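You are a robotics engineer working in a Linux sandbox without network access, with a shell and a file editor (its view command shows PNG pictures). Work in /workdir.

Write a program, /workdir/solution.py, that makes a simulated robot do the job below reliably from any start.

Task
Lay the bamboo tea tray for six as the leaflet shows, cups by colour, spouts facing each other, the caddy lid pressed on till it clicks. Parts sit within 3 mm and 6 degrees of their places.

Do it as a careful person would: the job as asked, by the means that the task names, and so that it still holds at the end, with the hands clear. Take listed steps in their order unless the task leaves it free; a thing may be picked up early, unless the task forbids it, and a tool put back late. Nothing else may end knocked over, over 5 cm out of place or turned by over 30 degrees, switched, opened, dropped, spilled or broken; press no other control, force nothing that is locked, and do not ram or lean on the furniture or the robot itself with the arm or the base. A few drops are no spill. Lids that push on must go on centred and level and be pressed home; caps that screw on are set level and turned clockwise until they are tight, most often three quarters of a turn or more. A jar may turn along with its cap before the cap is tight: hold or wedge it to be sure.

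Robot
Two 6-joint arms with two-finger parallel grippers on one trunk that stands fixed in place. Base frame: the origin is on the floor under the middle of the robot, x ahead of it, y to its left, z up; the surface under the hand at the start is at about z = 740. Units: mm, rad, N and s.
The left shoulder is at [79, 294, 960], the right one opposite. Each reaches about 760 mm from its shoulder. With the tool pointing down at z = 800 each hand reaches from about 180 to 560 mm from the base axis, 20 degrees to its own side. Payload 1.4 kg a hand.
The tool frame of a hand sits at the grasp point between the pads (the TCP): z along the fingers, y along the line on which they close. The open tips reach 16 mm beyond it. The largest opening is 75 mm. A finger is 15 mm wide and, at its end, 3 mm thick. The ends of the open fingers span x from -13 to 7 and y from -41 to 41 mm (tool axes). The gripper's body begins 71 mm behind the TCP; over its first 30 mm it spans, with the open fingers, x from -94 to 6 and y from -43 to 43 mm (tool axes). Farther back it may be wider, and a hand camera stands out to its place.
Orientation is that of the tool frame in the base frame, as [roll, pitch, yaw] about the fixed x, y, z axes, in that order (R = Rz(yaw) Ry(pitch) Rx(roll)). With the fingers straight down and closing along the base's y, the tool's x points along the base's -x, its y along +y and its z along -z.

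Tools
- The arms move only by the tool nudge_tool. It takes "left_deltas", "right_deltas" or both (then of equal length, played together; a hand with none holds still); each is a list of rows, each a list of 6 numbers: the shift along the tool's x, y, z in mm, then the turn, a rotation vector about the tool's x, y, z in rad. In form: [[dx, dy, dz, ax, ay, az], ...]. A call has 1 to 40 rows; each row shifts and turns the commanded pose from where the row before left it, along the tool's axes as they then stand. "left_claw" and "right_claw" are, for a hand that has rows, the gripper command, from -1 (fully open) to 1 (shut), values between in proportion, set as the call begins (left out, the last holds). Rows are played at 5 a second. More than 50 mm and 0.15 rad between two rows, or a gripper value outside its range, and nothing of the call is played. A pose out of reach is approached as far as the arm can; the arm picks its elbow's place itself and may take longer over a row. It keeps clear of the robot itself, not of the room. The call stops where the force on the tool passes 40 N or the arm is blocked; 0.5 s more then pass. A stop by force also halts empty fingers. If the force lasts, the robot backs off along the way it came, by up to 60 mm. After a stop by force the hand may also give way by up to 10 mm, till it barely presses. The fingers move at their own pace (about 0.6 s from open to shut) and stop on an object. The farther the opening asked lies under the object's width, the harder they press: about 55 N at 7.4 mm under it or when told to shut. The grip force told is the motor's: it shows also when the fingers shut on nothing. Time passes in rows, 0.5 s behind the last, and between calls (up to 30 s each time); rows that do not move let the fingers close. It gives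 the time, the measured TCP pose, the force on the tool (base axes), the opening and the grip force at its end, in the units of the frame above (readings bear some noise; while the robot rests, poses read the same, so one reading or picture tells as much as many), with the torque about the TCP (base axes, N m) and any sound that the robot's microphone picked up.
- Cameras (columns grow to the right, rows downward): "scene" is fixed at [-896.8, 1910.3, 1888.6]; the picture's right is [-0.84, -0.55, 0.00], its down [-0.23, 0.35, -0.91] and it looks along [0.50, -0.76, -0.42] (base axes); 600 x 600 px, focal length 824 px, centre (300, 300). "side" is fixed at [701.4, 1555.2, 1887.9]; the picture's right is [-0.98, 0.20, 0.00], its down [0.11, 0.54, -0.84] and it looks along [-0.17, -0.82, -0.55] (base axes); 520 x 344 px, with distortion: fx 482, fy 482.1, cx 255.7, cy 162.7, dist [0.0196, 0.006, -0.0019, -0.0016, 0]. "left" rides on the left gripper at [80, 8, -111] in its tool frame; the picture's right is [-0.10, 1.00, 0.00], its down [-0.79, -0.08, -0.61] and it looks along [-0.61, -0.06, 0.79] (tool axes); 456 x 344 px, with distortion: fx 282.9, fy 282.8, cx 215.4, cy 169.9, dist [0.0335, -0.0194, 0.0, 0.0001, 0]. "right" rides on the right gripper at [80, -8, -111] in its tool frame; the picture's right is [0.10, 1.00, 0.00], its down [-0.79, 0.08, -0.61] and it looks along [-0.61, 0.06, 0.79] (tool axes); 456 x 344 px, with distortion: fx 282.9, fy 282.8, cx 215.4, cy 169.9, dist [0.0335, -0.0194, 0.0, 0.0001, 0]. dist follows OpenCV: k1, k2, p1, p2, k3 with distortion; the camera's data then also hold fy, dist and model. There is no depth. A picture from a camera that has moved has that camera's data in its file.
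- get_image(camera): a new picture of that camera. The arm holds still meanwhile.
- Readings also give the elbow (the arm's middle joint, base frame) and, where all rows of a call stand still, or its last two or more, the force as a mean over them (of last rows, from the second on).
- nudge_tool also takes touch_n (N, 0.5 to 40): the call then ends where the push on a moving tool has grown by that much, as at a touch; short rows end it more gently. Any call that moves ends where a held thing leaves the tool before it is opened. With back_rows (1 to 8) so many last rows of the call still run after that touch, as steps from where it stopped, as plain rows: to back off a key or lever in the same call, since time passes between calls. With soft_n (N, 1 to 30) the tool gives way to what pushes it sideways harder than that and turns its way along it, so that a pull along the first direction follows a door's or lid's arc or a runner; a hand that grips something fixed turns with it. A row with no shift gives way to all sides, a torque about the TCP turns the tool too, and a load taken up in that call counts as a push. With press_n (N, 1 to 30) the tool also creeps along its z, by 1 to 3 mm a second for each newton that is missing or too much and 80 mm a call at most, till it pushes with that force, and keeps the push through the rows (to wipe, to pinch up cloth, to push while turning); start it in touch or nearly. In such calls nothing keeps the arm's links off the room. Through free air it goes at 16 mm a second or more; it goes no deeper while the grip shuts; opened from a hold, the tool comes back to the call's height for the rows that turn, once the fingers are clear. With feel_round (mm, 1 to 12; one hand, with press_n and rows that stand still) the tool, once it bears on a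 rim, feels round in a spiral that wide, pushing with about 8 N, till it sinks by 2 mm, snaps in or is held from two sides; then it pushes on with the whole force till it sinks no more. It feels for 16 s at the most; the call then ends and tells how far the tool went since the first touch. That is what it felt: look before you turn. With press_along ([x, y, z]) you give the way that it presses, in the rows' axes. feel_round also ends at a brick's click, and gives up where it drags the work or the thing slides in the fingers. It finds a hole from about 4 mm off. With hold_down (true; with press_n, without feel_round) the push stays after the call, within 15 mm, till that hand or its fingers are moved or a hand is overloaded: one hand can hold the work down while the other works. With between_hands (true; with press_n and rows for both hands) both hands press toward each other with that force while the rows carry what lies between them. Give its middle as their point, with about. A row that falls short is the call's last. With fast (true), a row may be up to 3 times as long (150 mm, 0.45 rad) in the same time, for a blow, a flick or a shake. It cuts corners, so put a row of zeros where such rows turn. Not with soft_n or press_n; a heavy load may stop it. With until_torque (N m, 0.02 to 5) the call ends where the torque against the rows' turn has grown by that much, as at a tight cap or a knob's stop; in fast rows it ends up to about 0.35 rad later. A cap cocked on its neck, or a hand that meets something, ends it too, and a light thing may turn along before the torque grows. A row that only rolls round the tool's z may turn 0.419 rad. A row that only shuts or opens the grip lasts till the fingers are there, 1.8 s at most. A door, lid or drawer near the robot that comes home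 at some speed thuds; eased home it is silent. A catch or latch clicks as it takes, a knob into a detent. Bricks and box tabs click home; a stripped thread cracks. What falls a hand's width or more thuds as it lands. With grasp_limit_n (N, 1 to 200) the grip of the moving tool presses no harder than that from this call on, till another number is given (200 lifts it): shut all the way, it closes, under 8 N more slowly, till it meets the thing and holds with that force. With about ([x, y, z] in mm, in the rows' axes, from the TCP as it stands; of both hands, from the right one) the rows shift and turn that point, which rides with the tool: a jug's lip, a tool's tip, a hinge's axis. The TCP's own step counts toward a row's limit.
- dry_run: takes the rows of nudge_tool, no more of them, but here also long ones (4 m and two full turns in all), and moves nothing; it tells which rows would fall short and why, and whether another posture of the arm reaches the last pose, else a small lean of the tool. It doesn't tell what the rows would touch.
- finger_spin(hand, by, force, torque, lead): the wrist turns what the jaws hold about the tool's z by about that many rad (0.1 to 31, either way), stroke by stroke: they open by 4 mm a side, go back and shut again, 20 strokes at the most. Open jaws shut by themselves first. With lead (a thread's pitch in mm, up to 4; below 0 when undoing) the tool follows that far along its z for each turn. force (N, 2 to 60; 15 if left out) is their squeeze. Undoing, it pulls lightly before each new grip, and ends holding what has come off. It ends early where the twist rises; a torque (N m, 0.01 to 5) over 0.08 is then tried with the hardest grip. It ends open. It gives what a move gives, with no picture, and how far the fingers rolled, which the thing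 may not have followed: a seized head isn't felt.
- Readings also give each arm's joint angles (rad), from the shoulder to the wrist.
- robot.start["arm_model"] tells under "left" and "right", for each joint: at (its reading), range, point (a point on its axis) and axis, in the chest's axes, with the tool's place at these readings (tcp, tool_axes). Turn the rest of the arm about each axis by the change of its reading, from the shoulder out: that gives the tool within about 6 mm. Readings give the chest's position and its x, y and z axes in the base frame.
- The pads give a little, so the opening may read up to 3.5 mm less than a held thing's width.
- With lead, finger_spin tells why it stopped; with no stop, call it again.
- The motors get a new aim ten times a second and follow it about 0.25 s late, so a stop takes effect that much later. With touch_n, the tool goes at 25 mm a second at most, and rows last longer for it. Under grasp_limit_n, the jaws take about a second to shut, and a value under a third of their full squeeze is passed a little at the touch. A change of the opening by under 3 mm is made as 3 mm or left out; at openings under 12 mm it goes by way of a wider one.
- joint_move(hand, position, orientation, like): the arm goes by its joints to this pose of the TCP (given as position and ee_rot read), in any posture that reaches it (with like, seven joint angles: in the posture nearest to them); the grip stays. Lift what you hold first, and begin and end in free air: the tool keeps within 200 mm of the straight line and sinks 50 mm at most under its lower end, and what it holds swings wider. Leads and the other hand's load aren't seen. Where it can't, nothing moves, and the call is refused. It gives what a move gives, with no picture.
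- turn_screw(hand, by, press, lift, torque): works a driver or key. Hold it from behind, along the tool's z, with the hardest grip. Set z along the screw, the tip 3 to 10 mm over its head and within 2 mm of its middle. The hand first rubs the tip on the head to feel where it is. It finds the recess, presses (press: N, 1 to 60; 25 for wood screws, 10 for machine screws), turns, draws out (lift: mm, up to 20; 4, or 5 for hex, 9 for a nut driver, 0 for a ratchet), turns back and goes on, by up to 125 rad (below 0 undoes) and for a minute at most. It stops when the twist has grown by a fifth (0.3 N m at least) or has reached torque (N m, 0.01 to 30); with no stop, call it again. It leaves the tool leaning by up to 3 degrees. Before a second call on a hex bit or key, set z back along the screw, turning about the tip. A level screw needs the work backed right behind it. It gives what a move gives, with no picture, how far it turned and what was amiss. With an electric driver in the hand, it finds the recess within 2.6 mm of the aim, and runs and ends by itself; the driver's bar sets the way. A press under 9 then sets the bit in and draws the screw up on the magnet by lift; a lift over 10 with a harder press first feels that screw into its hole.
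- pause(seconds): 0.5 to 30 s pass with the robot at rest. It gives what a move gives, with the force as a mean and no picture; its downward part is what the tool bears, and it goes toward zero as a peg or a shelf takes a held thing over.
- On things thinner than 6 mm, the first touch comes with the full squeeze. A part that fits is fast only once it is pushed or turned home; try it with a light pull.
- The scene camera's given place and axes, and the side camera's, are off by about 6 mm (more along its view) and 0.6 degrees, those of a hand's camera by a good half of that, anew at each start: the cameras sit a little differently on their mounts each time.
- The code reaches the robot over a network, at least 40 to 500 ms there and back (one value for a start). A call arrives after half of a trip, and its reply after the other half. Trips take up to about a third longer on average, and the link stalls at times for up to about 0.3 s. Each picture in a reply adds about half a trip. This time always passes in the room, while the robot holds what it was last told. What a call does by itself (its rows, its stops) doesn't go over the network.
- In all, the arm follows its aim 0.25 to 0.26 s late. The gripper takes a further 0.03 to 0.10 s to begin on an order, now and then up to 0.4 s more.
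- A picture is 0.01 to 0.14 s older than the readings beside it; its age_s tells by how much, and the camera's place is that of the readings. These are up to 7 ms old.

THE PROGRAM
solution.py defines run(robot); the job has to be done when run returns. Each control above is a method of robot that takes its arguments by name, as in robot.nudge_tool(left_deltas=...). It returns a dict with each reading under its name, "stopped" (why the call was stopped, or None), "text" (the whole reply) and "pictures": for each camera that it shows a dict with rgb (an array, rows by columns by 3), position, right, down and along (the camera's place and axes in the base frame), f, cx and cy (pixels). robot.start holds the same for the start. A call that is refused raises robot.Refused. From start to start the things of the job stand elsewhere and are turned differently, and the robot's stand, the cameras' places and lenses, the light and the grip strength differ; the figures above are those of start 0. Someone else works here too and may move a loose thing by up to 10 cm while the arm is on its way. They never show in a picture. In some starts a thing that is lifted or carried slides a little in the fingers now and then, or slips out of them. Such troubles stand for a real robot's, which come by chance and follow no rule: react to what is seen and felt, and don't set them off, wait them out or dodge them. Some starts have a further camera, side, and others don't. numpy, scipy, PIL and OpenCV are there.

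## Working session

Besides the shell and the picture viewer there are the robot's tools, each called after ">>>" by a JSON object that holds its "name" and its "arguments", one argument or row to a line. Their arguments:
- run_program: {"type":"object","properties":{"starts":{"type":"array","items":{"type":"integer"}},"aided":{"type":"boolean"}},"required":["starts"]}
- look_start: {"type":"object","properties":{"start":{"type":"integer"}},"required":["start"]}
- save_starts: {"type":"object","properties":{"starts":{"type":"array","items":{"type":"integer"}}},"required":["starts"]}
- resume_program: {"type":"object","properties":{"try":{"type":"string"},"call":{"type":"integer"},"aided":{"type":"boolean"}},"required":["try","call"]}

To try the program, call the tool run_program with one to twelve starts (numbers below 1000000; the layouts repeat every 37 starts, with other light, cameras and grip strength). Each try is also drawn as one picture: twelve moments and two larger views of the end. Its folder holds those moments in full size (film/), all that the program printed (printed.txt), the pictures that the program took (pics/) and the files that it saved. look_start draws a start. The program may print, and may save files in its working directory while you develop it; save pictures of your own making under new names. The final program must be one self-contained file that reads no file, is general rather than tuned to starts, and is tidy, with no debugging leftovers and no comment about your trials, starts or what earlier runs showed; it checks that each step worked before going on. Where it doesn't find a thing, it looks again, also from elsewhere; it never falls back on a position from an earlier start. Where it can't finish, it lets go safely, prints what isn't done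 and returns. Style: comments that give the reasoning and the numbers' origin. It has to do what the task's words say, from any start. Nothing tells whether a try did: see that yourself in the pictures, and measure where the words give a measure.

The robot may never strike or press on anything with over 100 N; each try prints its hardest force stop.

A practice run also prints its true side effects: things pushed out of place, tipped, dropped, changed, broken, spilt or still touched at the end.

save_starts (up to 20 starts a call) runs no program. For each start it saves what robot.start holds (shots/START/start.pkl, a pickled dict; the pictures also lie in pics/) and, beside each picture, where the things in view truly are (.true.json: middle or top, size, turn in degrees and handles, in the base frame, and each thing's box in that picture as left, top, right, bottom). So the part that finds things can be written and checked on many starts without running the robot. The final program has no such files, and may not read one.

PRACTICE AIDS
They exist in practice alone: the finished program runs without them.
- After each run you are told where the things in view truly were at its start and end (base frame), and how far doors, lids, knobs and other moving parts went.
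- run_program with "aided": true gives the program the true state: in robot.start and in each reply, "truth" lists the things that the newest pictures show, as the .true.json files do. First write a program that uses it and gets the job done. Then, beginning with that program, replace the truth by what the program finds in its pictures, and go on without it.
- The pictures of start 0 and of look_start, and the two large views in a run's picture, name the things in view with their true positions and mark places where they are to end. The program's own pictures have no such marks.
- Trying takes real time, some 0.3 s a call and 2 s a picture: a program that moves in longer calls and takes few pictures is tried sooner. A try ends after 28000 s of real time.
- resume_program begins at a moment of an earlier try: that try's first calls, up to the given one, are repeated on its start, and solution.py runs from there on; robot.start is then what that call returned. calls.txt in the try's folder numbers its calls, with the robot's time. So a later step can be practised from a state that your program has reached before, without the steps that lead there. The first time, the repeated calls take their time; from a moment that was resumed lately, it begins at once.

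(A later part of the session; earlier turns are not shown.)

```bash
cd /workdir && cat src/10_geometry.py src/20_arm.py
```

```text
import functools
import itertools
import math
from collections import namedtuple

import cv2
import numpy as np

# ---------------------------------------------------------------------------
# Geometry. Poses are 4x4 matrices in the base frame; units are mm and rad.
# ---------------------------------------------------------------------------

TABLE = 740.0
UP = np.array([0.0, 0.0, 1.0])


def rot(vector):
    return cv2.Rodrigues(np.asarray(vector, float))[0]


def turn_of(matrix):
    """Rotation vector of a rotation matrix (exact for small turns too)."""
    sine = 0.5 * np.array([matrix[2, 1] - matrix[1, 2], matrix[0, 2] - matrix[2, 0],
                           matrix[1, 0] - matrix[0, 1]])
    size = np.linalg.norm(sine)
    angle = math.atan2(size, 0.5 * (np.trace(matrix) - 1))
    if angle > 3.0:
        return cv2.Rodrigues(np.ascontiguousarray(matrix))[0].ravel()
    return sine * (angle / size if size > 1e-12 else 1.0)


def rpy(roll, pitch, yaw):
    return rot([0, 0, yaw]) @ rot([0, pitch, 0]) @ rot([roll, 0, 0])


def pose(place=(0, 0, 0), axes=None):
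    result = np.eye(4)
    result[:3, 3] = place
    if axes is not None:
        result[:3, :3] = axes
    return result


def upright(place, yaw=0.0):
    return pose(place, rot([0, 0, yaw]))


def inverse(a):
    return pose(-a[:3, 3] @ a[:3, :3], a[:3, :3].T)


def apply(a, points):
    return np.asarray(points, float) @ a[:3, :3].T + a[:3, 3]


def shifted(a, shift):
    return pose(a[:3, 3] + shift, a[:3, :3])


def blend(a, b, share):
    turn = turn_of(a[:3, :3].T @ b[:3, :3])
    return pose(a[:3, 3] + share * (b[:3, 3] - a[:3, 3]), a[:3, :3] @ rot(share * turn))


def yaw_of(a):
    return math.atan2(a[1, 0], a[0, 0])


def lean_of(a):
    return math.acos(min(1.0, a[2, 2]))


def wrap(angle):
    return (angle + math.pi) % (2 * math.pi) - math.pi


def flat_distance(a, b):
    return math.hypot(a[0, 3] - b[0, 3], a[1, 3] - b[1, 3])


def tool_pose(place, heading, tilt):
    """Fingers down, the camera looking along `heading`, tips tilted forward by `tilt`."""
    return pose(place, rpy(0, -tilt, heading) @ np.diag([-1.0, 1.0, -1.0]))


def circle(count):
    angles = np.arange(count) * 2 * math.pi / count
    return np.stack([np.cos(angles), np.sin(angles), 0 * angles], 1)


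class Unknown:
    """A vector that is estimated from pictures, with its prior mean and spread."""

    def __init__(self, spread):
        self.spread = np.array(spread, float)
        self.value = np.zeros(len(spread))
        self.mean = np.zeros(len(spread))


class Trouble(Exception):
    """A step did not go as planned; the caller looks again and retries."""


# ---------------------------------------------------------------------------
# The arms. Joint vectors are (azimuth, shoulder, elbow, pitch, side, roll).
# ---------------------------------------------------------------------------

# Link lengths, from robot.start["arm_model"].
SHOULDER_OUT, UPPER_ARM, FOREARM, WRIST_LINK, FOREARM_KINK = 20.0, 264.0, 252.2, 74.0, 0.24
WRIST_IN_TOOL = np.array([-44.0, 0.0, -166.3])
# The joints' ranges, less a margin for their zero errors and for friction.
JOINT_LOW = np.array([-2.0, -1.0, 0.58, -1.40, -1.30, -1.90])
JOINT_HIGH = np.array([2.0, 1.9, 2.90, 1.44, 1.30, 1.90])
# How far a joint's command leads before friction lets it move, measured with
# slow steps to and fro. The shoulder's share grows with the load on it.
FRICTION = np.array([0.0030, 0.0155, 0.0080, 0.0065, 0.0065, 0.0065])
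# The azimuth also has this much play to either side of its reading (seen in pictures).
BACKLASH = 0.0028
# A joint is only turned back for more than this; less is within its scatter.
DEAD_BAND = np.array([0.0008, 0.003, 0.005, 0.005, 0.004, 0.006])
# What the readings leave out, as means and spreads over calibrations of both arms:
# six zero errors, the sag of shoulder, elbow and wrist, the base's shift and lean.
ERROR_MEAN = np.array([0, 0.008, -0.003, 0.016, 0.004, 0, 0.004, 0.035, 0.011, -0.008, -2.2, 0, -2.6, 0, -0.0145])
ERROR_SPREAD = [0.003, 0.007, 0.003, 0.035, 0.025, 0.045, 0.004, 0.018, 0.003, 0.003, 1, 1.5, 1.5, 0.003, 0.006]
OPENING = 75.0


class Arm:
    """One arm: its kinematics, their calibration, and moves that allow for friction."""

    def __init__(self, robot, name):
        self.robot, self.name = robot, name
        self.sign = 1 if name == "left" else -1
        self.base = np.array([60.0, 300.0 * self.sign, 960.0])
        # The camera's place in the tool frame, as the robot reports it.
        self.told_mount = pose([80.4, 7.9 * self.sign, -110.75 - 0.85 * self.sign],
                               rpy(-0.6587, 0, math.pi / 2 + 0.0976 * self.sign))
        self.mount_error = Unknown([3.0, 2.5, 3.5, 0.004, 0.004, 0.004])
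        self.joint_error = Unknown(ERROR_SPREAD)
        self.local_error = np.zeros(6)  # what the latest picture added to these
        self.lead = np.zeros(6)  # command minus reading, joint by joint
        self.park = tool_pose([270, 370 * self.sign, 960], 0, 0.1)  # out of the other arm's way, clear of the wall
        self.holds = None
        self.table_colour = None  # as this hand's camera renders it
        self.heard = ""
        self.take_reading(robot.start, None)

    def forward(self, q):
        azimuth, shoulder, elbow, pitch, side, roll = q
        upper = math.pi / 2 - shoulder
        fore = upper - elbow + FOREARM_KINK
        tilt = math.pi - shoulder - elbow - pitch
        out = (SHOULDER_OUT + UPPER_ARM * math.cos(upper) + FOREARM * math.cos(fore)
               + WRIST_LINK * math.sin(tilt))
        up = UPPER_ARM * math.sin(upper) + FOREARM * math.sin(fore) - WRIST_LINK * math.cos(tilt)
        axes = (rot([0, 0, azimuth]) @ rot([0, -tilt, 0]) @ rot([side, 0, 0])
                @ rot([0, 0, -roll])) * [-1, 1, -1]
        wrist = self.base + [out * math.cos(azimuth), out * math.sin(azimuth), up]
        return pose(wrist - axes @ WRIST_IN_TOOL, axes)

    def joints(self, tool):
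        """Inverse kinematics; beyond the reach the elbow comes out straight."""
        x, y, z = tool[:3, 3] + tool[:3, :3] @ WRIST_IN_TOOL - self.base
        azimuth = math.atan2(y, x)
        cos, sin = math.cos(azimuth), math.sin(azimuth)
        (bx, by, bz), (fx, fy, fz) = tool[:3, 0], tool[:3, 2]
        side = math.asin(max(-1.0, min(1.0, fy * cos - fx * sin)))
        tilt = math.atan2(fx * cos + fy * sin, -fz)
        out = math.hypot(x, y) - WRIST_LINK * math.sin(tilt) - SHOULDER_OUT
        up = z + WRIST_LINK * math.cos(tilt)
        bend = math.acos(max(-1.0, min(1.0, (out * out + up * up - UPPER_ARM ** 2 - FOREARM ** 2)
                                       / (2 * UPPER_ARM * FOREARM))))
        shoulder = math.pi / 2 - math.atan2(up, out) - math.atan2(
            FOREARM * math.sin(bend), UPPER_ARM + FOREARM * math.cos(bend))
        elbow = bend + FOREARM_KINK
        ahead = -(bx * cos + by * sin) * math.cos(tilt) - bz * math.sin(tilt)
        roll = math.atan2((by * cos - bx * sin) / max(math.cos(side), 1e-6), ahead)
        return np.array([azimuth, shoulder, elbow, math.pi - tilt - shoulder - elbow, side, roll])

    def reaches(self, tool, margin=0.0):
        q = self.joints(inverse(self.footing()) @ tool)
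        return bool(np.all(q > JOINT_LOW + margin) and np.all(q < JOINT_HIGH - margin))

    def error_at(self, q):
        """True joint angles minus read ones: zero errors, and sag in step with the weight's lever."""
        error = ERROR_MEAN + self.joint_error.value
        fore = math.sin(q[1] + q[2] - FOREARM_KINK)
        hand = math.sin(q[1] + q[2] + q[3])
        loads = [math.sin(q[1]) + 0.6 * fore + 0.2 * hand - 1.0, fore + 0.3 * hand - 1.0,
                 hand - 0.3, math.sin(q[4])]
        return error[:6] + np.concatenate([[-0.3 * error[4]], error[6:10] * loads, [0]])

    def footing(self):
        """The error of the arm's base. The wrist's zero errors hardly move the tips of
        a hand in its usual posture: each comes with a shift that makes up for it."""
        error = ERROR_MEAN + self.joint_error.value
        lean = rot([error[13], error[14], 0])
        shift = error[10:13] + [229 * error[3], -43 * error[4] - 25 * error[5], 0]
        return pose(self.base + shift - lean @ self.base, lean)

    def mount(self):
        error = self.mount_error.value
        return pose(self.told_mount[:3, 3] + error[:3], rot(error[3:]) @ self.told_mount[:3, :3])

    def tool_at(self, q, local_error):
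        return self.footing() @ self.forward(q + self.error_at(q) + local_error)

    def tool(self):
        """Where the tool truly is, as far as is known."""
        return self.tool_at(self.q, self.local_error)

    def reading_for(self, tool):
        true = self.joints(inverse(self.footing()) @ tool) - self.local_error
        return true - self.error_at(true - self.error_at(true))

    def take_reading(self, reply, came_from):
        """Note a reply; within its play the azimuth stays toward where it `came_from`."""
        self.q = self.joints(pose(reply[self.name + "_position"], rpy(*reply[self.name + "_ee_rot"])))
        if came_from is not None:
            self.q[0] += np.clip(came_from - self.q[0], -BACKLASH, BACKLASH)
        self.width = reply[self.name + "_width"]
        self.force = np.array(reply[self.name + "_wrist_force"])

    def friction(self, q):
        band = FRICTION.copy()
        band[0] += BACKLASH
        band[1] *= 0.6 + 0.7 * math.sin(max(q[1], 0.0))
        return band

    def play(self, commands, start, **options):
        """Send commanded joint vectors as rows; `start` is the command as it stands."""
        rows, last, azimuth = [], self.forward(start), self.q[0]
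        for command in commands:
            # Drawn along on a longer leash than the true one, this ends on the side the joint came from.
            azimuth = np.clip(azimuth, command[0] - 0.012, command[0] + 0.012)
            goal = self.forward(command)
            step = inverse(last) @ goal
            parts = 1 + int(max(np.linalg.norm(step[:3, 3]) / 49, np.linalg.norm(turn_of(step[:3, :3])) / 0.147))
            for between in [blend(last, goal, (i + 1) / parts) for i in range(parts)]:
                step = inverse(last) @ between
                rows.append([*step[:3, 3].tolist(), *turn_of(step[:3, :3]).tolist()])
                last = between
        options = {self.name + "_claw" if key == "claw" else key: value for key, value in options.items()}
        for first in range(0, len(rows), 40):
            reply = self.robot.nudge_tool(**{self.name + "_deltas": rows[first:first + 40]}, **options)
            self.take_reading(reply, azimuth)
            self.heard = reply["text"]
            if reply["stopped"] or "out of reach" in reply["text"]:
                return False
        return True

    def follow(self, goals, touching=False, **options):
        """Move through these joint readings, one row each; False if the robot stopped early.

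        Each joint's command leads by its friction in the way the joint is to go.
        When `touching`, the lead beyond friction is a spring's load against the
        thing touched, and is kept so that the next move takes it off again."""
        before, start = self.q, self.q + self.lead
        lead, anchor, commands = self.lead, self.q, []
        for goal in goals:
            band = self.friction(goal)
            moving = np.abs(goal - anchor) > DEAD_BAND
            lead = np.where(moving, np.sign(goal - anchor) * band, np.clip(lead, -band, band))
            anchor = np.where(moving, goal, anchor)
            commands.append(goal + lead)
        completed = self.play(commands, start, **options)
        if not completed:
            self.lead = np.zeros(6)
        elif touching:
            self.lead = commands[-1] - self.q
        else:
            went_along = (self.q - before) * np.sign(lead) > 0.004
            self.lead = np.where(went_along, lead, np.clip(commands[-1] - self.q, -band, band))
        return completed

    def line(self, start, goal, pace):
        """Joint readings for a straight move, at most `pace` mm a row and easing off at the end."""
        turn = np.linalg.norm(turn_of(start[:3, :3].T @ goal[:3, :3]))
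        length = max(np.linalg.norm(goal[:3, 3] - start[:3, 3]), 320 * turn)
        return [self.reading_for(blend(start, goal, share)) for share in paced(length, pace)]

    def glide(self, goal, pace=40.0, **options):
        return self.follow(self.line(self.tool(), goal, pace), **options)

    def bringing(self, point, place):
        """The readings that bring a point of the tool frame to a place, with side and roll left as they are.

        Joints that rest add no scatter of their own, so this is the way to make fine moves."""
        ways = np.array([[1, 0, 0, 0, 0, 0], [0, 1, 0, -1, 0, 0], [0, 0, 1, -1, 0, 0]])
        q = self.q
        for _ in range(3):
            here, *moved = [apply(self.tool_at(q + 1e-4 * way, self.local_error), point) for way in (0, *ways)]
            step = np.linalg.solve((moved - here).T / 1e-4, place - here)
            q = np.clip(q + step @ ways, JOINT_LOW - 0.1, JOINT_HIGH + 0.05)
        return q

    def creep(self, point, place, pace, **options):
        """Bring a point of the tool frame to a place along a straight line."""
        start = apply(self.tool(), point)
        shares = paced(np.linalg.norm(place - start), pace)
        return self.follow([self.bringing(point, start + share * (place - start)) for share in shares], **options)

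    def grip(self, width, **options):
        """Set the fingers' opening with the arm's command at rest."""
        command = self.q + self.lead
        self.play([command], command, claw=claw_for(width), **options)
        self.lead = command - self.q


def paced(length, pace):
    """Shares of a way at the end of each row; a short last row lets the soft joints come to rest without overshoot."""
    rows = 1 + int(length / pace)
    shares = [(row + 1) / rows for row in range(rows)]
    if length / rows > 8:
        shares.insert(-1, 1 - 0.2 / rows)
    return shares


def claw_for(width):
    return float(np.clip(1 - 2 * width / OPENING, -1, 1))
```

```bash
cd /workdir && cat src/30_shapes.py src/35_parts.py
```

```text
# ---------------------------------------------------------------------------
# Shapes. Each tells which of its edges an eye can see (points and directions,
# in its own frame) and which points it hides from that eye.
# ---------------------------------------------------------------------------

def strokes(corners, spacing):
    """Points and directions along a polyline."""
    points, directions = [], []
    for a, b in zip(corners, corners[1:]):
        length = np.linalg.norm(b - a)
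        count = max(1, round(length / spacing))
        points.append(a + (np.arange(count)[:, None] + 0.5) / count * (b - a))
        directions.append(np.tile((b - a) / length, (count, 1)))
    return np.vstack(points), np.vstack(directions)


class Turned:
    """A body of revolution, with tubes for a spout or a handle.

    The profile lists (radius, height) from the middle of the bottom, up the
    outside and down the inside. `marks` are its corners that show as lines
    even against the body itself. A tube lists (x, height, radius)."""

    signed = False

    def __init__(self, profile, marks=(), tubes=()):
        self.profile, self.marks = np.array(profile, float), list(marks)
        self.tubes = [np.array(tube, float) for tube in tubes]
        step = np.diff(self.profile, axis=0)
        self.normals = step[:, ::-1] * [1, -1] / np.linalg.norm(step, axis=1)[:, None]
        self.radius, self.height = self.profile.max(0)
        self.extent = max([self.radius] + [(abs(t[:, 0]) + t[:, 2]).max() for t in self.tubes])
        self.middle = UP * self.height / 2
        self.ball = math.hypot(self.extent, self.height / 2)
        beads = [strokes(tube, 4.0)[0] for tube in self.tubes]
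        self.beads = np.vstack(beads) if beads else np.zeros((0, 3))
        # For keeping clear: upright cylinders (x, radius, height of the top or of the underside).
        r, z = self.profile.T
        wider = r[:, None] < r
        self.tops = np.array([(0, r[i], z[i]) for i in range(len(r)) if not (wider[i] & (z >= z[i] - 1)).any()]
                             + [(x, radius, height + radius) for x, height, radius in self.beads[::2]])
        self.undersides = np.array([(0, r[i], z[i]) for i in range(len(r)) if not (wider[i] & (z <= z[i])).any()]
                                   + [(x, radius, height - radius) for x, height, radius in self.beads[::2]])

    def crossings(self, points, eye):
        """Where the lines from points (0) to the eye (1) cross the body; nan where they don't."""
        way = eye - points
        r0, z0 = self.profile[:-1].T
        dr, dz = np.diff(self.profile, axis=0).T
        dz = np.where(np.abs(dz) < 0.02, 0.02, dz)  # a flat face is taken as a very blunt cone
        there = r0 + (points[:, 2:] - z0) * dr / dz
        growth = way[:, 2:] * dr / dz
        a = (way[:, :2] ** 2).sum(1)[:, None] - growth ** 2
        b = (way[:, :2] * points[:, :2]).sum(1)[:, None] - there * growth
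        c = (points[:, :2] ** 2).sum(1)[:, None] - there ** 2
        with np.errstate(invalid="ignore", divide="ignore"):
            root = np.sqrt(b * b - a * c)
            roots = np.stack([(root - b) / a, (-root - b) / a])
            share = (points[:, 2:] + roots * way[:, 2:] - z0) / dz
            return np.hstack(np.where((share >= 0) & (share <= 1), roots, np.nan))

    def hides(self, points, eye):
        hidden = (np.abs(self.crossings(points, eye) - 0.5) < 0.5).any(1)
        if self.tubes:
            way = eye - points
            way /= np.linalg.norm(way, axis=1)[:, None]
            to_bead = self.beads[:, [0, 0, 1]] * [1, 0, 1] - points[:, None]
            along = np.maximum((to_bead * way[:, None]).sum(2), 0)
            hidden |= ((to_bead ** 2).sum(2) - along ** 2 < (0.9 * self.beads[:, 2]) ** 2).any(1)
        return hidden

    def edges(self, eye, spacing):
        (r, z), (nr, nz) = self.profile.T, self.normals.T
        out, bearing = max(math.hypot(eye[0], eye[1]), 1e-6), math.atan2(eye[1], eye[0])
        lift = nz * (eye[2] - z[:-1]) - nr * r[:-1]  # a face is seen where nr * out * cos + lift > 0
        points, directions, outward, marked = [], [], [], []
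        for i in range(1, len(r) - 1):
            ring = circle(max(10, int(2 * math.pi * r[i] / spacing)))
            seen = np.outer(ring[:, :2] @ eye[:2], nr[i - 1:i + 1]) + lift[i - 1:i + 1] > 0
            ring = ring[seen.any(1) if i in self.marks else seen[:, 0] != seen[:, 1]]
            normal = self.normals[i - 1] + self.normals[i]
            normal /= np.linalg.norm(normal)
            points.append(ring * r[i] + UP * z[i])
            directions.append(ring[:, [1, 0, 2]] * [-1, 1, 0])
            outward.append(ring * normal[0] + UP * normal[1])
            marked += [i in self.marks] * len(ring)
        for i in np.flatnonzero(np.abs(lift) < np.abs(nr) * out):
            half = math.acos(-lift[i] / (nr[i] * out))
            for angle in (bearing - half, bearing + half):
                spoke = np.array([math.cos(angle), math.sin(angle), 0])
                line, along = strokes(self.profile[i:i + 2] @ [spoke, UP], spacing)
                points.append(line)
                directions.append(along)
                outward.append(np.tile(spoke * nr[i] + UP * nz[i], (len(line), 1)))
                marked += [False] * len(line)
        for tube in self.tubes:
            line, along = strokes(tube, spacing)
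            middle, along = line[:, [0, 0, 1]] * [1, 0, 1], along[:, [0, 0, 1]] * [1, 0, 1]
            across = np.cross(along, eye - middle)
            across /= np.linalg.norm(across, axis=1)[:, None]
            for side in (across, -across):
                points.append(middle + side * line[:, 2:])
                directions.append(along)
                outward.append(side)
                marked += [False] * len(line)
        points, directions = np.vstack(points), np.vstack(directions)
        clear = points + 0.15 * np.vstack(outward)
        keep = ~self.hides(clear, eye) & (np.array(marked) | np.isnan(self.crossings(clear, eye)).all(1))
        return points[keep], directions[keep]


class Tray:
    """The tray; x runs to the leaflet's right and y to its far side.

    Its edges are signed: the brighter side lies to the left of their direction."""

    signed = True
    HALF = np.array([150.0, 138.0])
    RIM_WIDTH, RIM, DECK, FLOOR, SKIRT = 6.1, 24.9, 22.0, 16.2, 17.7
    # (x, y, radius) of the recesses: pot, pitcher, caddy, then the stands' middle and near row.
    RECESSES = np.array([(-84, 82, 22.45), (30, 82, 19.45), (115, 102, 22.45),
                         (-92, -15, 18.45), (0, -15, 18.45), (92, -15, 18.45),
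                         (-92, -97, 18.45), (0, -97, 18.45), (92, -97, 18.45)])
    HOLDER = (118.0, 44.0)
    middle, ball = UP * 12, 205.0

    def hides(self, points, eye):
        share = (self.RIM - points[:, 2:]) / (eye[2] - points[:, 2:])
        through = (points + share * (eye - points))[:, :2]
        return (points[:, 2] < self.FLOOR - 4) & (np.abs(through) < self.HALF).all(1)

    def edges(self, eye, spacing):
        pieces = []
        for normal in circle(4).round():
            along = np.cross(normal, UP)
            half, length = np.abs(normal[:2]) @ self.HALF, np.abs(along[:2]) @ self.HALF - 12
            # Of the dark rim's two walls the one turned to the eye shows its lower end.
            outer = normal * half + UP * (self.SKIRT if eye @ normal > half else self.RIM)
            inner = normal * (half - self.RIM_WIDTH) + UP * (
                self.DECK if eye @ normal < half - self.RIM_WIDTH else self.RIM)
            pieces.append(strokes([outer - length * along, outer + length * along], 2 * spacing))
            pieces.append(strokes([inner + length * along, inner - length * along], 2 * spacing))
        for x, y, radius in self.RECESSES:
            ring = circle(max(12, int(2 * math.pi * radius / spacing)))
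            view = eye - [x, y, self.DECK]
            facing = ring @ view / np.linalg.norm(view)
            # The far wall is a dark crescent; the floor is brighter than the deck.
            for part, height, way in ((ring[facing < -0.3], self.DECK, 1), (ring[facing < -0.3], self.FLOOR, -1),
                                      (ring[facing > 0.05], self.DECK, -1)):
                pieces.append((part * radius + [x, y, height], way * np.cross(part, UP)))
        return np.vstack([p for p, _ in pieces]), np.vstack([d for _, d in pieces])


class Fingers:
    """The black fingers as the hand's camera sees them, measured in its pictures.

    Rows are (x, y, z) in the tool frame, y counted from a finger's inner face."""

    signed = True
    BACK = np.array([(5.91, 2.87, 14), (5.81, 4.16, 7), (6.02, 5.3, 0), (5.07, 6.88, -6),
                     (7.78, 8.66, -20), (6.05, 17.08, -35), (6.71, 20.06, -44), (6, 24, -59)])
    FRONT = np.array([(-10.44, 0, 10), (-17.73, 0, 2), (-23.41, 0, -7), (-35.64, 1.19, -18),
                      (-45.68, 1.73, -30), (-60.46, 3.51, -42), (-94, 0, -58)])
    TIP = np.array([(5, 0, 16.6), (5, 2.4, 16.6)])

    def __init__(self, width):
        self.width = width

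    def placed(self, points, side):
        return (points + [0, self.width / 2, 0]) * [1, side, 1]

    def edges(self, eye, spacing):
        pieces = []
        for side in (1, -1):
            pieces.append(strokes(self.placed(self.BACK[:-1], side)[::side], 4.0))
            pieces.append(strokes(self.placed(self.TIP, side)[::side], 1.0))
            if self.width > 30:
                pieces.append(strokes(self.placed(self.FRONT[:-1], side)[::-side], 4.0))
        return np.vstack([p for p, _ in pieces]), np.vstack([d for _, d in pieces])

    def balls(self):
        """Spheres (x, y, z, radius) that cover both fingers."""
        balls = []
        for z in (15, 10, 3, -6, -17, -30, -44, -58):
            thickness = np.interp(-z, -self.BACK[:, 2], self.BACK[:, 1])
            front, radius = np.interp(-z, [-16, *-self.FRONT[:, 2]], [-5, *self.FRONT[:, 0]]), thickness / 2
            count = 2 + int((6 - front) / max(8, thickness))
            for share in np.linspace(0, 1, count):
                size = max(1.5, radius * (1 - 0.6 * share))  # the fingers thin out toward their front edge
                balls += [(6 - size + share * (front - 6 + 2 * size), side * (self.width / 2 + size), z, size)
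                          for side in (1, -1)]
        return np.array(balls)

    def slabs(self):
        """Convex slices that together fill both fingers."""
        levels = [np.vstack([self.TIP, (-4, 0, 15)])]
        for x, y, z in self.BACK[1:]:
            front = np.interp(-z, -self.FRONT[:, 2], self.FRONT[:, 0])
            levels.append(np.array([(x, y, z), (x, 0, z), (front, 0, z)]))
        return [self.placed(np.vstack(pair), side) for pair in zip(levels, levels[1:]) for side in (1, -1)]


# ---------------------------------------------------------------------------
# The tea set. Its sizes were fitted to its edges in close pictures from all sides.
# ---------------------------------------------------------------------------

TEAPOT = Turned([(0, 0), (20.2, 0), (20.4, 5), (24.6, 9.2), (28.8, 17.1), (29.4, 28), (29.8, 40.9), (28.6, 52.8),
                 (25, 61.9), (20.7, 61.3), (21, 54), (25, 35), (20, 10), (0, 8)], marks=[9],
                tubes=[[(-28.1, 49.7, 3.5), (-44.6, 52.4, 3.5), (-51.1, 49.5, 3.5), (-54, 42.9, 3.4),
                        (-53.8, 32.1, 3.3), (-49.7, 26, 3.4), (-44.1, 24, 3.4), (-29.1, 21.5, 3.4)],
                       [(30, 28.8, 6), (42.9, 38.1, 5), (49.8, 55.3, 3.5)]])
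INFUSER = Turned([(0, 0), (18.7, 0), (19.5, 42), (24.4, 42.6), (24.5, 44.3), (18.5, 44.3), (18, 1), (0, 1)],
                 marks=[4, 5])
TEAPOT_LID = Turned([(0, 0), (15.8, 0), (15.9, 7.4), (24.9, 7.4), (24.9, 9.8), (17.1, 14), (4.5, 17.1), (4.5, 20.1),
                     (7.4, 22.1), (7.3, 28.1), (5, 30.7), (0, 31.1)])
PITCHER = Turned([(0, 0), (17.5, 0), (17.5, 6.1), (24.7, 9.8), (26.8, 16.3), (26.8, 38), (27.1, 58), (24, 58),
                  (24, 18), (0, 10)], marks=[7],
                 tubes=[[(-25, 48.8, 2.7), (-38.8, 49.9, 2.8), (-45.4, 46.6, 2.8), (-46.1, 35.9, 3.1),
                         (-44.6, 27.2, 3.1), (-38.2, 23.1, 2.7), (-26, 22.2, 2.7)],
                        [(25.9, 40.1, 3.9), (38.8, 55.4, 3.2)]])
STRAINER = Turned([(0, 0), (15.9, 0), (20.8, 4), (22.7, 9), (28.1, 9), (28.4, 18.3), (27.4, 18.3), (27.4, 10.1),
                   (21.5, 10.1), (19.5, 4.1), (15, 1.1), (0, 1)], marks=[5])
CADDY = Turned([(0, 0), (21, 0), (21.8, 33.5), (21.7, 45.7), (21.7, 54), (19.2, 54), (19.1, 63.8), (18.4, 63.8),
                (18.4, 2), (0, 2)], marks=[2, 3, 7])
CADDY_LID = Turned([(0, 0), (22.7, 0), (23, 13.1), (20.9, 14.5), (0, 14.5)])
BRUSH = Turned([(0, 0), (7.7, 0), (7.7, 42.7), (8.1, 43), (8.1, 49.4), (7.6, 49.7), (10.6, 70.8), (7.7, 80.6),
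                (3.4, 84.4), (0, 85.9)], marks=[3, 4])
BRUSH_STAND = Turned([(0, 0), (23.8, 0), (23.8, 4.3), (13.7, 4.3), (13.8, 21.2), (9.7, 21.2), (9.7, 5), (0, 5)])
HOLDER = Turned([(0, 0), (12.45, 0), (12.45, 15.3), (8.55, 15.3), (8.55, 0.5), (0, 0.5)], marks=[3])
STAND = Turned([(0, 0), (16.7, 0), (16.7, 7), (27.8, 7.7), (28, 15.8), (14.9, 15.3), (14, 12), (0, 12)], marks=[5])
CUP = Turned([(0, 0), (11.6, 0), (12.4, 7.4), (17.8, 11.2), (22.5, 14), (23.5, 32.1), (25, 35.6), (23.4, 36.9),
              (22.3, 36), (21, 16), (14, 11), (0, 10)])

# Colours against the table's, as logarithms: red over green, blue over green, brightness.
# Means and spreads over pictures in different light.
COLOURS = {
    "table": ((0.0, 0.0, -0.05), (0.025, 0.04, 0.3)),
    "bamboo": ((0.08, -0.15, -0.1), (0.035, 0.07, 0.3)),
    "walnut": ((0.08, 0.06, -0.75), (0.05, 0.065, 0.25)),
    "clay": ((0.26, 0.04, -0.6), (0.07, 0.06, 0.45)),
    "grey": ((-0.14, 0.18, -0.2), (0.03, 0.05, 0.45)),
    "green": ((-0.43, -0.02, -0.5), (0.12, 0.08, 0.35)),
    "blue": ((-0.32, 0.55, -0.66), (0.14, 0.15, 0.35)),
    "red": ((0.72, 0.0, -0.9), (0.17, 0.1, 0.4)),
    "gold": ((0.08, -0.53, -0.35), (0.07, 0.13, 0.35)),
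}

# discs: level cuts (height, radius) through the part that show its colour from any side.
# tips, width: how high above its foot the fingertips go, and how wide it is in the grip.
Kind = namedtuple("Kind", "shape colour count discs tips width")
KINDS = {
    "teapot": Kind(TEAPOT, "clay", 1, [(12, 26), (58, 25)], 28, 59.5),
    "infuser": Kind(INFUSER, "grey", 1, [(44, 24)], 38, 49),
    "teapot lid": Kind(TEAPOT_LID, "clay", 1, [(11, 25)], 19.5, 14.5),
    "pitcher": Kind(PITCHER, "grey", 1, [(12, 25), (57, 25)], 38, 54),
    "strainer": Kind(STRAINER, "grey", 1, [(15, 28)], 9.5, 56.5),
    "caddy": Kind(CADDY, "red", 1, [(2, 21), (63, 19)], 36, 43.5),
    "caddy lid": Kind(CADDY_LID, "gold", 1, [(8, 22)], 3.5, 45.5),
    "brush": Kind(BRUSH, None, 1, [], 34, 18),
    "brush stand": Kind(BRUSH_STAND, "walnut", 1, [(4, 23)], 8, 27.5),
    "stand": Kind(STAND, "walnut", 6, [(13, 28)], 7.3, 56),
    "green cup": Kind(CUP, "green", 2, [(14, 21), (35, 24)], 24, 50),
    "white cup": Kind(CUP, "grey", 2, [(14, 21), (35, 24)], 24, 50),
    "blue cup": Kind(CUP, "blue", 2, [(14, 21), (35, 24)], 24, 50),
}
```

```bash
cd /workdir && cat src/40_seeing.py src/50_calibrating.py
```

```text
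# ---------------------------------------------------------------------------
# Seeing: poses and the arms' errors are fitted to the edges in the pictures.
# ---------------------------------------------------------------------------

def small(error):
    return pose(error[:3], rot(error[3:]))


class Thing:
    """Something with a shape and a pose.

    `rest` is counted from the tool while a `hand` holds it, from the `tray` while it rides on that."""

    def __init__(self, name, shape, rest=None, spread=(1,) * 6, hand=None, tray=None):
        self.name, self.shape, self.hand, self.tray = name, shape, hand, tray
        self.false_alarms = 0
        self.put(rest, spread)

    def put(self, rest, spread):
        self.rest, self.error = rest, Unknown(spread)

    def pose(self, tool=None):
        own = self.rest @ small(self.error.value)
        if self.hand:
            return (self.hand.tool() if tool is None else tool) @ own
        return self.tray.pose() @ own if self.tray else own

    def move(self, there, spread, hand=None, tray=None):
        """Note that it is at this pose of the base frame, and with what it moves from now on."""
        self.hand, self.tray = hand, tray
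        self.put(inverse(hand.tool() if hand else tray.pose() if tray else np.eye(4)) @ there, spread)


class Picture:
    """A hand camera's picture, with the joint readings at which it was taken."""

    BODY_ROW = 255  # from this row on the gripper's body is in the way
    SLACK = np.array([2.5, 1.5, 1.5, 2, 3, 3]) / 1000  # joint errors that the calibration leaves unexplained

    def __init__(self, arm, data):
        self.arm, self.rgb = arm, data["rgb"]
        self.smooth = cv2.GaussianBlur(self.rgb.astype(np.float32), (0, 0), 0.7)
        self.focal, self.centre = np.array([data["f"], data["fy"]]), np.array([data["cx"], data["cy"]])
        self.distortion = data["dist"][:2]
        self.q = arm.q
        self.slack = Unknown(self.SLACK)
        self.fingers = Thing("fingers", Fingers(arm.width), np.eye(4), hand=arm)
        self.mask_fingers()

    def tool(self):
        return self.arm.tool_at(self.q, self.slack.value)

    def camera(self):
        return self.tool() @ self.arm.mount()

    def project(self, points):
        """Pixels of points given in the camera's frame."""
        flat = points[..., :2] / np.maximum(points[..., 2:], 1.0)
        square = np.minimum((flat * flat).sum(-1, keepdims=True), 1.5)
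        return flat * (1 + square * (self.distortion[0] + square * self.distortion[1])) * self.focal + self.centre

    def mask_fingers(self):
        """Mark the pixels that show the room rather than the hand or the picture's border."""
        self.free = np.zeros(self.rgb.shape[:2], np.uint8)
        self.free[3:self.BODY_ROW, 3:-3] = 1
        for slab in self.fingers.shape.slabs():
            pixels = self.project(apply(inverse(self.arm.mount()), slab))
            cv2.fillConvexPoly(self.free, cv2.convexHull(pixels.round().astype(np.int32)), 0)
        self.free = cv2.erode(self.free, np.ones((5, 5), np.uint8))

    def shows(self, pixels):
        rows, columns = self.free.shape
        at = np.clip(np.rint(pixels), 0, [columns - 1, rows - 1]).astype(int)
        return self.free[at[..., 1], at[..., 0]] > 0

    def colours(self, pixels, image=None):
        pixels = pixels.astype(np.float32)
        return cv2.remap(self.smooth if image is None else image, pixels[..., 0], pixels[..., 1],
                         cv2.INTER_CUBIC, borderMode=cv2.BORDER_REPLICATE)

    def from_above(self, xs, ys, height):
        """The pixels of a level grid at this height, where it is in view, and how far away."""
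        view = inverse(self.camera()).astype(np.float32)
        seen = (xs[:, None, None] * view[:3, 0] + ys[None, :, None] * view[:3, 1]
                + np.float32(height) * view[:3, 2] + view[:3, 3])
        pixels = self.project(seen)
        return pixels, self.shows(pixels) & (seen[..., 2] > 30), np.linalg.norm(seen, axis=2)

    def tints(self):
        """For each colour in COLOURS, how likely each pixel is of it."""
        light = np.log(cv2.pyrDown(self.rgb).astype(np.float32) + 12) - self.arm.table_colour
        shade = np.stack([light[..., 0] - light[..., 1], light[..., 2] - light[..., 1], light.mean(2)], -1)
        odds = {name: (1 + (((shade - np.float32(mean)) / np.float32(spread)) ** 2).sum(2) / 6) ** -4.5
                / math.prod(spread) for name, (mean, spread) in COLOURS.items()}
        total = sum(odds.values()) + 1.0  # one more share stands for any other colour
        return {name: share / total for name, share in odds.items()}

    def tint(self, colour, pixels):
        return self.colours(pixels.reshape(-1, pixels.shape[-2], 2) / 2, self.tints[colour]).reshape(pixels.shape[:-1])

    def unhidden(self, points, others, tool):
        """Which of these points (camera frame) have none of the other things in front of them."""
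        view = inverse(tool @ self.arm.mount())
        clear = np.ones(len(points), bool)
        lengths = np.linalg.norm(points, axis=1)
        for other in others:
            there = view @ other.pose(tool)
            middle = apply(there, other.shape.middle)
            along = np.minimum(points @ middle / lengths, lengths)
            near = clear & (middle @ middle - along * (2 * points @ middle / lengths - along) < other.shape.ball ** 2)
            if near.any():
                back = inverse(there)
                clear[near] = ~other.shape.hides(apply(back, points[near]), back[:3, 3])
        return clear

    def outline(self, thing, scene=()):
        """The thing's visible edge points in its own frame, their pixels and the edges' normals there."""
        tool = self.tool()
        there = inverse(tool @ self.arm.mount()) @ thing.pose(tool)
        eye = inverse(there)[:3, 3]
        if thing is not self.fingers:
            x, y, z = apply(there, thing.shape.middle)
            if z < -thing.shape.ball or max(abs(x) - 0.87 * z, -y - 0.61 * z, y - 0.33 * z) > 1.4 * thing.shape.ball:
                return np.zeros((0, 3)), np.zeros((0, 2)), np.zeros((0, 2))
        points, directions = thing.shape.edges(eye, max(2.0, np.linalg.norm(eye) / 80))
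        seen = apply(there, points)
        pixels = self.project(seen)
        along = self.project(seen + 0.5 * directions @ there[:3, :3].T) - pixels
        normals = along[:, ::-1] * [1, -1] / (np.linalg.norm(along, axis=1)[:, None] + 1e-9)
        keep = seen[:, 2] > 30
        if thing is not self.fingers:
            keep &= self.shows(pixels)
            keep[keep] = self.unhidden(seen[keep], [other for other in scene if other is not thing], tool)
        return points[keep], pixels[keep], normals[keep]

    def edges_near(self, pixels, normals, reach, signed):
        """Offset along each normal to the best edge within `reach` pixels, and its contrast."""
        pitch = 0.5 if reach < 8 else 1.0
        steps = np.arange(-reach - 2, reach + 2.01, pitch)
        spots = pixels[:, None] + steps[:, None] * normals[:, None]
        beside = 1.2 * normals[:, None, ::-1] * [1, -1]
        colours = (self.colours(spots - beside) + self.colours(spots) + self.colours(spots + beside)) / 3
        slope = (colours[:, 2:] - colours[:, :-2]) / (2 * pitch)
        light = slope.mean(2)
        # Changes of hue count more than those of brightness, which shadows cause too.
        strength = light if signed else np.sqrt(light ** 2 + 3 * ((slope - light[..., None]) ** 2).mean(2))
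        level = colours[:, 1:-1].mean(2) + 25
        steps, rows = steps[1:-1], np.arange(len(pixels))
        inner = strength[:, 1:-1]
        peaks = (inner >= strength[:, 2:]) & (inner > strength[:, :-2]) & (inner > 0)
        merit = np.sqrt(np.abs(inner) / level[:, 1:-1]) * np.exp(-0.7 * (steps[1:-1] / reach) ** 2) * peaks
        best = merit.argmax(1) + 1
        before, top, after = strength[rows, best - 1], strength[rows, best], strength[rows, best + 1]
        offsets = steps[best] + pitch * np.clip(0.5 * (before - after) / (before - 2 * top + after - 1e-9), -1, 1)
        return offsets, np.where(peaks.any(1), top / level[rows, best], 0.0)

    def match(self, thing, scene, reach):
        """Edge points of a thing with their offsets from the picture's edges and their weights."""
        points, pixels, normals = self.outline(thing, scene)
        if not len(points):
            return points, normals, np.zeros(0), np.zeros(0)
        offsets, contrast = self.edges_near(pixels, normals, reach, thing.shape.signed)
        weights = contrast ** 2 / (contrast ** 2 + 0.03 ** 2)  # the table's grain stays under 0.03
        if thing is not self.fingers:
            weights *= self.shows(pixels + offsets[:, None] * normals)
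        return points, normals, offsets, weights

    def bears_out(self, thing, scene):
        """The pixels of the thing's outline, and for each a share from 0 to 1 of an edge right on it."""
        points, _, offsets, weights = self.match(thing, scene, 2.5)
        pixels = self.project(apply(inverse(self.camera()) @ thing.pose(self.tool()), points))
        return pixels, weights * np.exp(-0.5 * (offsets / 0.9) ** 2)

    def camera_motions(self, unknowns):
        """How the camera moves, in its own frame, for each component of these unknowns."""
        back, motions = inverse(self.camera()), {}
        for unknown in (self.arm.mount_error, self.arm.joint_error, self.slack):
            if unknown in unknowns:
                columns = []
                for i, value in enumerate(unknown.value):
                    unknown.value[i] = value + 1e-5
                    step = back @ self.camera()
                    unknown.value[i] = value
                    columns.append(np.concatenate([step[:3, 3], turn_of(step[:3, :3])]) / 1e-5)
                motions[unknown] = np.array(columns).T
        return motions


def fit(pictures, things, unknowns, reaches, scene=(), fingers=False):
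    """Adjust the unknowns until the things' edges lie on those in the pictures.

    One robust Gauss-Newton step is made for each search reach (pixels).
    Returns each unknown's standard deviations."""
    ends = np.cumsum([len(unknown.value) for unknown in unknowns])
    slots = {unknown: slice(end - len(unknown.value), end) for unknown, end in zip(unknowns, ends)}
    for reach in reaches:
        scale = max(0.5, reach / 4)
        stiffness = np.concatenate([unknown.spread for unknown in unknowns]) ** -2.0
        normal = np.diag(stiffness)
        pull = stiffness * np.concatenate([unknown.mean - unknown.value for unknown in unknowns])
        for picture in pictures:
            tool, motions = picture.tool(), None
            view = inverse(tool @ picture.arm.mount())
            for thing in list(things) + [picture.fingers] * fingers:
                points, normals, offsets, weights = picture.match(thing, scene, reach)
                if len(points) < 4:
                    continue
                motions = picture.camera_motions(slots) if motions is None else motions
                seen = apply(view @ thing.pose(tool), points)
                slope = normals * picture.focal / seen[:, 2:]
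                slope = np.column_stack([slope, -(slope * seen[:, :2]).sum(1) / seen[:, 2]])
                by_camera = -np.hstack([slope, np.cross(seen, slope)])
                blocks = {unknown: by_camera @ motion for unknown, motion in motions.items()
                          if thing.hand is None or unknown is picture.arm.mount_error}
                for moved in (thing, thing.tray):
                    if moved and moved.error in slots:
                        there = view @ moved.pose(tool)
                        along = slope @ there[:3, :3]
                        turned = np.cross(apply(inverse(there), seen), along)
                        blocks[moved.error] = np.hstack([along @ rot(moved.error.value[3:]).T, turned])
                weights = weights / (1 + (offsets / scale) ** 2) ** 2 / (1.5 * scale) ** 2
                for one, a in blocks.items():
                    pull[slots[one]] += a.T @ (weights * offsets)
                    for other, b in blocks.items():
                        normal[slots[one], slots[other]] += (a.T * weights) @ b
        step = np.linalg.solve(normal, pull)
        for unknown in unknowns:
            unknown.value += step[slots[unknown]]
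    deviations = np.sqrt(np.diag(np.linalg.inv(normal)))
    return {unknown: deviations[slots[unknown]] for unknown in unknowns}


def support(pictures, thing, scene=()):
    """How many of the thing's edge points have an edge on them, and how many are in view."""
    borne = [picture.bears_out(thing, scene)[1] for picture in pictures]
    return sum(shares.sum() for shares in borne), sum(len(shares) for shares in borne)


# ---------------------------------------------------------------------------
# Calibrating: the fingers tell how a camera sits, the tray what the joints read wrong.
# ---------------------------------------------------------------------------

COARSE = (16, 12, 9, 6, 4, 3)  # search reaches in pixels, step by step
FINE = (4, 3, 2, 2)
TRAY_SPREAD = (60, 60, 0.1, 0.0005, 0.0005, 0.2)


def merit(found, total):
    """Evidence for a fit: edges that are there count for it, missing ones against it."""
    return found - 0.35 * total


def calibrate_mount(arm, pictures):
    """Fit the camera's place to the fingers' outline, from several first guesses."""
    error, trials = arm.mount_error, []
    for guess in np.vstack([np.zeros(6), 5 * np.eye(6)[:3], -5 * np.eye(6)[:3]]):
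        error.value = guess
        fit(pictures[::3], [], [error], COARSE, fingers=True)
        trials.append((sum(support([picture], picture.fingers)[0] for picture in pictures[::3]), error.value))
    error.value = max(trials, key=lambda trial: trial[0])[1]
    fit(pictures, [], [error], FINE, fingers=True)
    for picture in pictures:
        picture.mask_fingers()


def tray_guesses(picture, count=2):
    """Rough poses of the tray: rectangles of thin dark lines in the picture as seen from above."""
    pitch, size = 5.0, 93
    xs, ys = np.arange(-50, 950, pitch, np.float32), np.arange(-560, 560, pitch, np.float32)
    light = np.log(picture.smooth.mean(2) + 15)
    light[picture.free == 0] = 0
    lines = np.minimum(cv2.morphologyEx(light, cv2.MORPH_BLACKHAT, np.ones((15, 15))), 0.5)
    pixels, visible, distance = picture.from_above(xs, ys, TABLE + Tray.RIM)
    lines = picture.colours(pixels, cv2.GaussianBlur(lines, (0, 0), 1.5))
    lines = cv2.GaussianBlur(lines * (visible & (distance < 650)), (0, 0), 1.2)
    corners = np.array([(1, 1, 0), (1, -1, 0), (-1, -1, 0), (-1, 1, 0)]) * [*Tray.HALF - 3, 0] / pitch
    peaks = []
    for yaw in np.arange(0, math.pi, math.pi / 48):
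        for scale in (0.9, 1.0, 1.1):  # an uncalibrated arm misjudges its height by a tenth
            template = np.zeros((size, size), np.float32)
            for grown, value in ((0.86, -0.5), (1.14, -0.5), (1.0, 1.0)):
                outline = (corners * scale * grown @ rot([0, 0, yaw]).T)[:, 1::-1] + size // 2
                cv2.polylines(template, [outline.round().astype(np.int32)], True, value)
            _, score, _, (column, row) = cv2.minMaxLoc(cv2.matchTemplate(lines, template, cv2.TM_CCORR))
            peaks.append((score, upright([xs[row + size // 2], ys[column + size // 2], TABLE], yaw)))
    guesses = []
    for _, guess in sorted(peaks, key=lambda peak: -peak[0]):
        if len(guesses) < count and all(flat_distance(guess, other) > 25
                                        or abs(wrap(4 * (yaw_of(guess) - yaw_of(other)))) > 0.5 for other in guesses):
            guesses.append(guess)
    # Only the recesses tell which side is which.
    return [guess @ upright([0, 0, 0], quarter * math.pi / 2) for guess in guesses for quarter in range(4)]


def calibrate_joints(arm, pictures):
    """Find the tray with this arm alone and fit its joints' errors; returns the tray as it sees it."""
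    tray, error, trials = Thing("tray", Tray()), arm.joint_error, []
    for picture in pictures:
        error.value = np.zeros(len(ERROR_MEAN))
        for guess in tray_guesses(picture):
            error.value = np.zeros(len(ERROR_MEAN))
            tray.put(guess, TRAY_SPREAD)
            fit([picture], [tray], [tray.error, error], (24, 20) + COARSE)
            trials.append((merit(*support([picture], tray)), picture, tray.pose(), error.value))
    outcomes = []
    for _, first, guess, error.value in sorted(trials, key=lambda trial: -trial[0])[:3]:
        tray.put(guess, TRAY_SPREAD)
        used = [first]
        for picture in sorted(pictures, key=lambda picture: np.abs(picture.q - first.q).sum())[1:]:
            if join(picture, tray):
                used.append(picture)
                fit(used, [tray], [tray.error, error] + [one.slack for one in used], FINE)
        outcomes.append((merit(*support(used, tray)), tray.pose(), error.value.copy(),
                         [picture.slack.value for picture in pictures], len(used)))
        for picture in pictures:
            picture.slack.value = np.zeros(6)
    score, found, error.value, slacks, count = max(outcomes, key=lambda outcome: outcome[0])
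    for picture, slack in zip(pictures, slacks):
        picture.slack.value = slack
    return found if count >= 2 and score > 60 else None


def join(picture, tray):
    """Pull one more picture onto the tray, from several first guesses; True if it fits."""
    if len(picture.outline(tray)[0]) < 60:
        return False
    slack, narrow, trials = picture.slack, picture.slack.spread, []
    slack.spread = 5 * narrow
    for guess in np.vstack([np.zeros(6), 0.04 * np.eye(6)[[0, 2, 3, 5]], -0.04 * np.eye(6)[[0, 2, 3, 5]]]):
        slack.value = guess
        fit([picture], [tray], [slack], (24,) + COARSE)
        found, total = support([picture], tray)
        trials.append((merit(found, total), slack.value))
        if found > 0.55 * total > 30:
            break
    score, best = max(trials, key=lambda trial: trial[0])
    slack.spread, slack.value = narrow, best if score > 5 else np.zeros(6)
    return score > 5


def calibrate_colour(arm, pictures, tray):
    """Take the table's colour round the tray as this camera's reference."""
    xs, ys = np.arange(260, 620, 6, np.float32), np.arange(-400, 400, 6, np.float32) + np.float32(tray.pose()[1, 3])
    grid = np.stack(np.meshgrid(xs, ys, [TABLE], indexing="ij"), -1)[:, :, 0]
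    beside = (np.abs(apply(inverse(tray.pose()), grid)[..., :2]) > Tray.HALF + 20).any(2)
    samples = []
    for picture in pictures:
        pixels, visible, distance = picture.from_above(xs, ys, TABLE)
        samples.append(picture.colours(pixels)[visible & beside & (distance < 550)])
    arm.table_colour = np.log(np.median(np.vstack(samples), axis=0) + 12)
```

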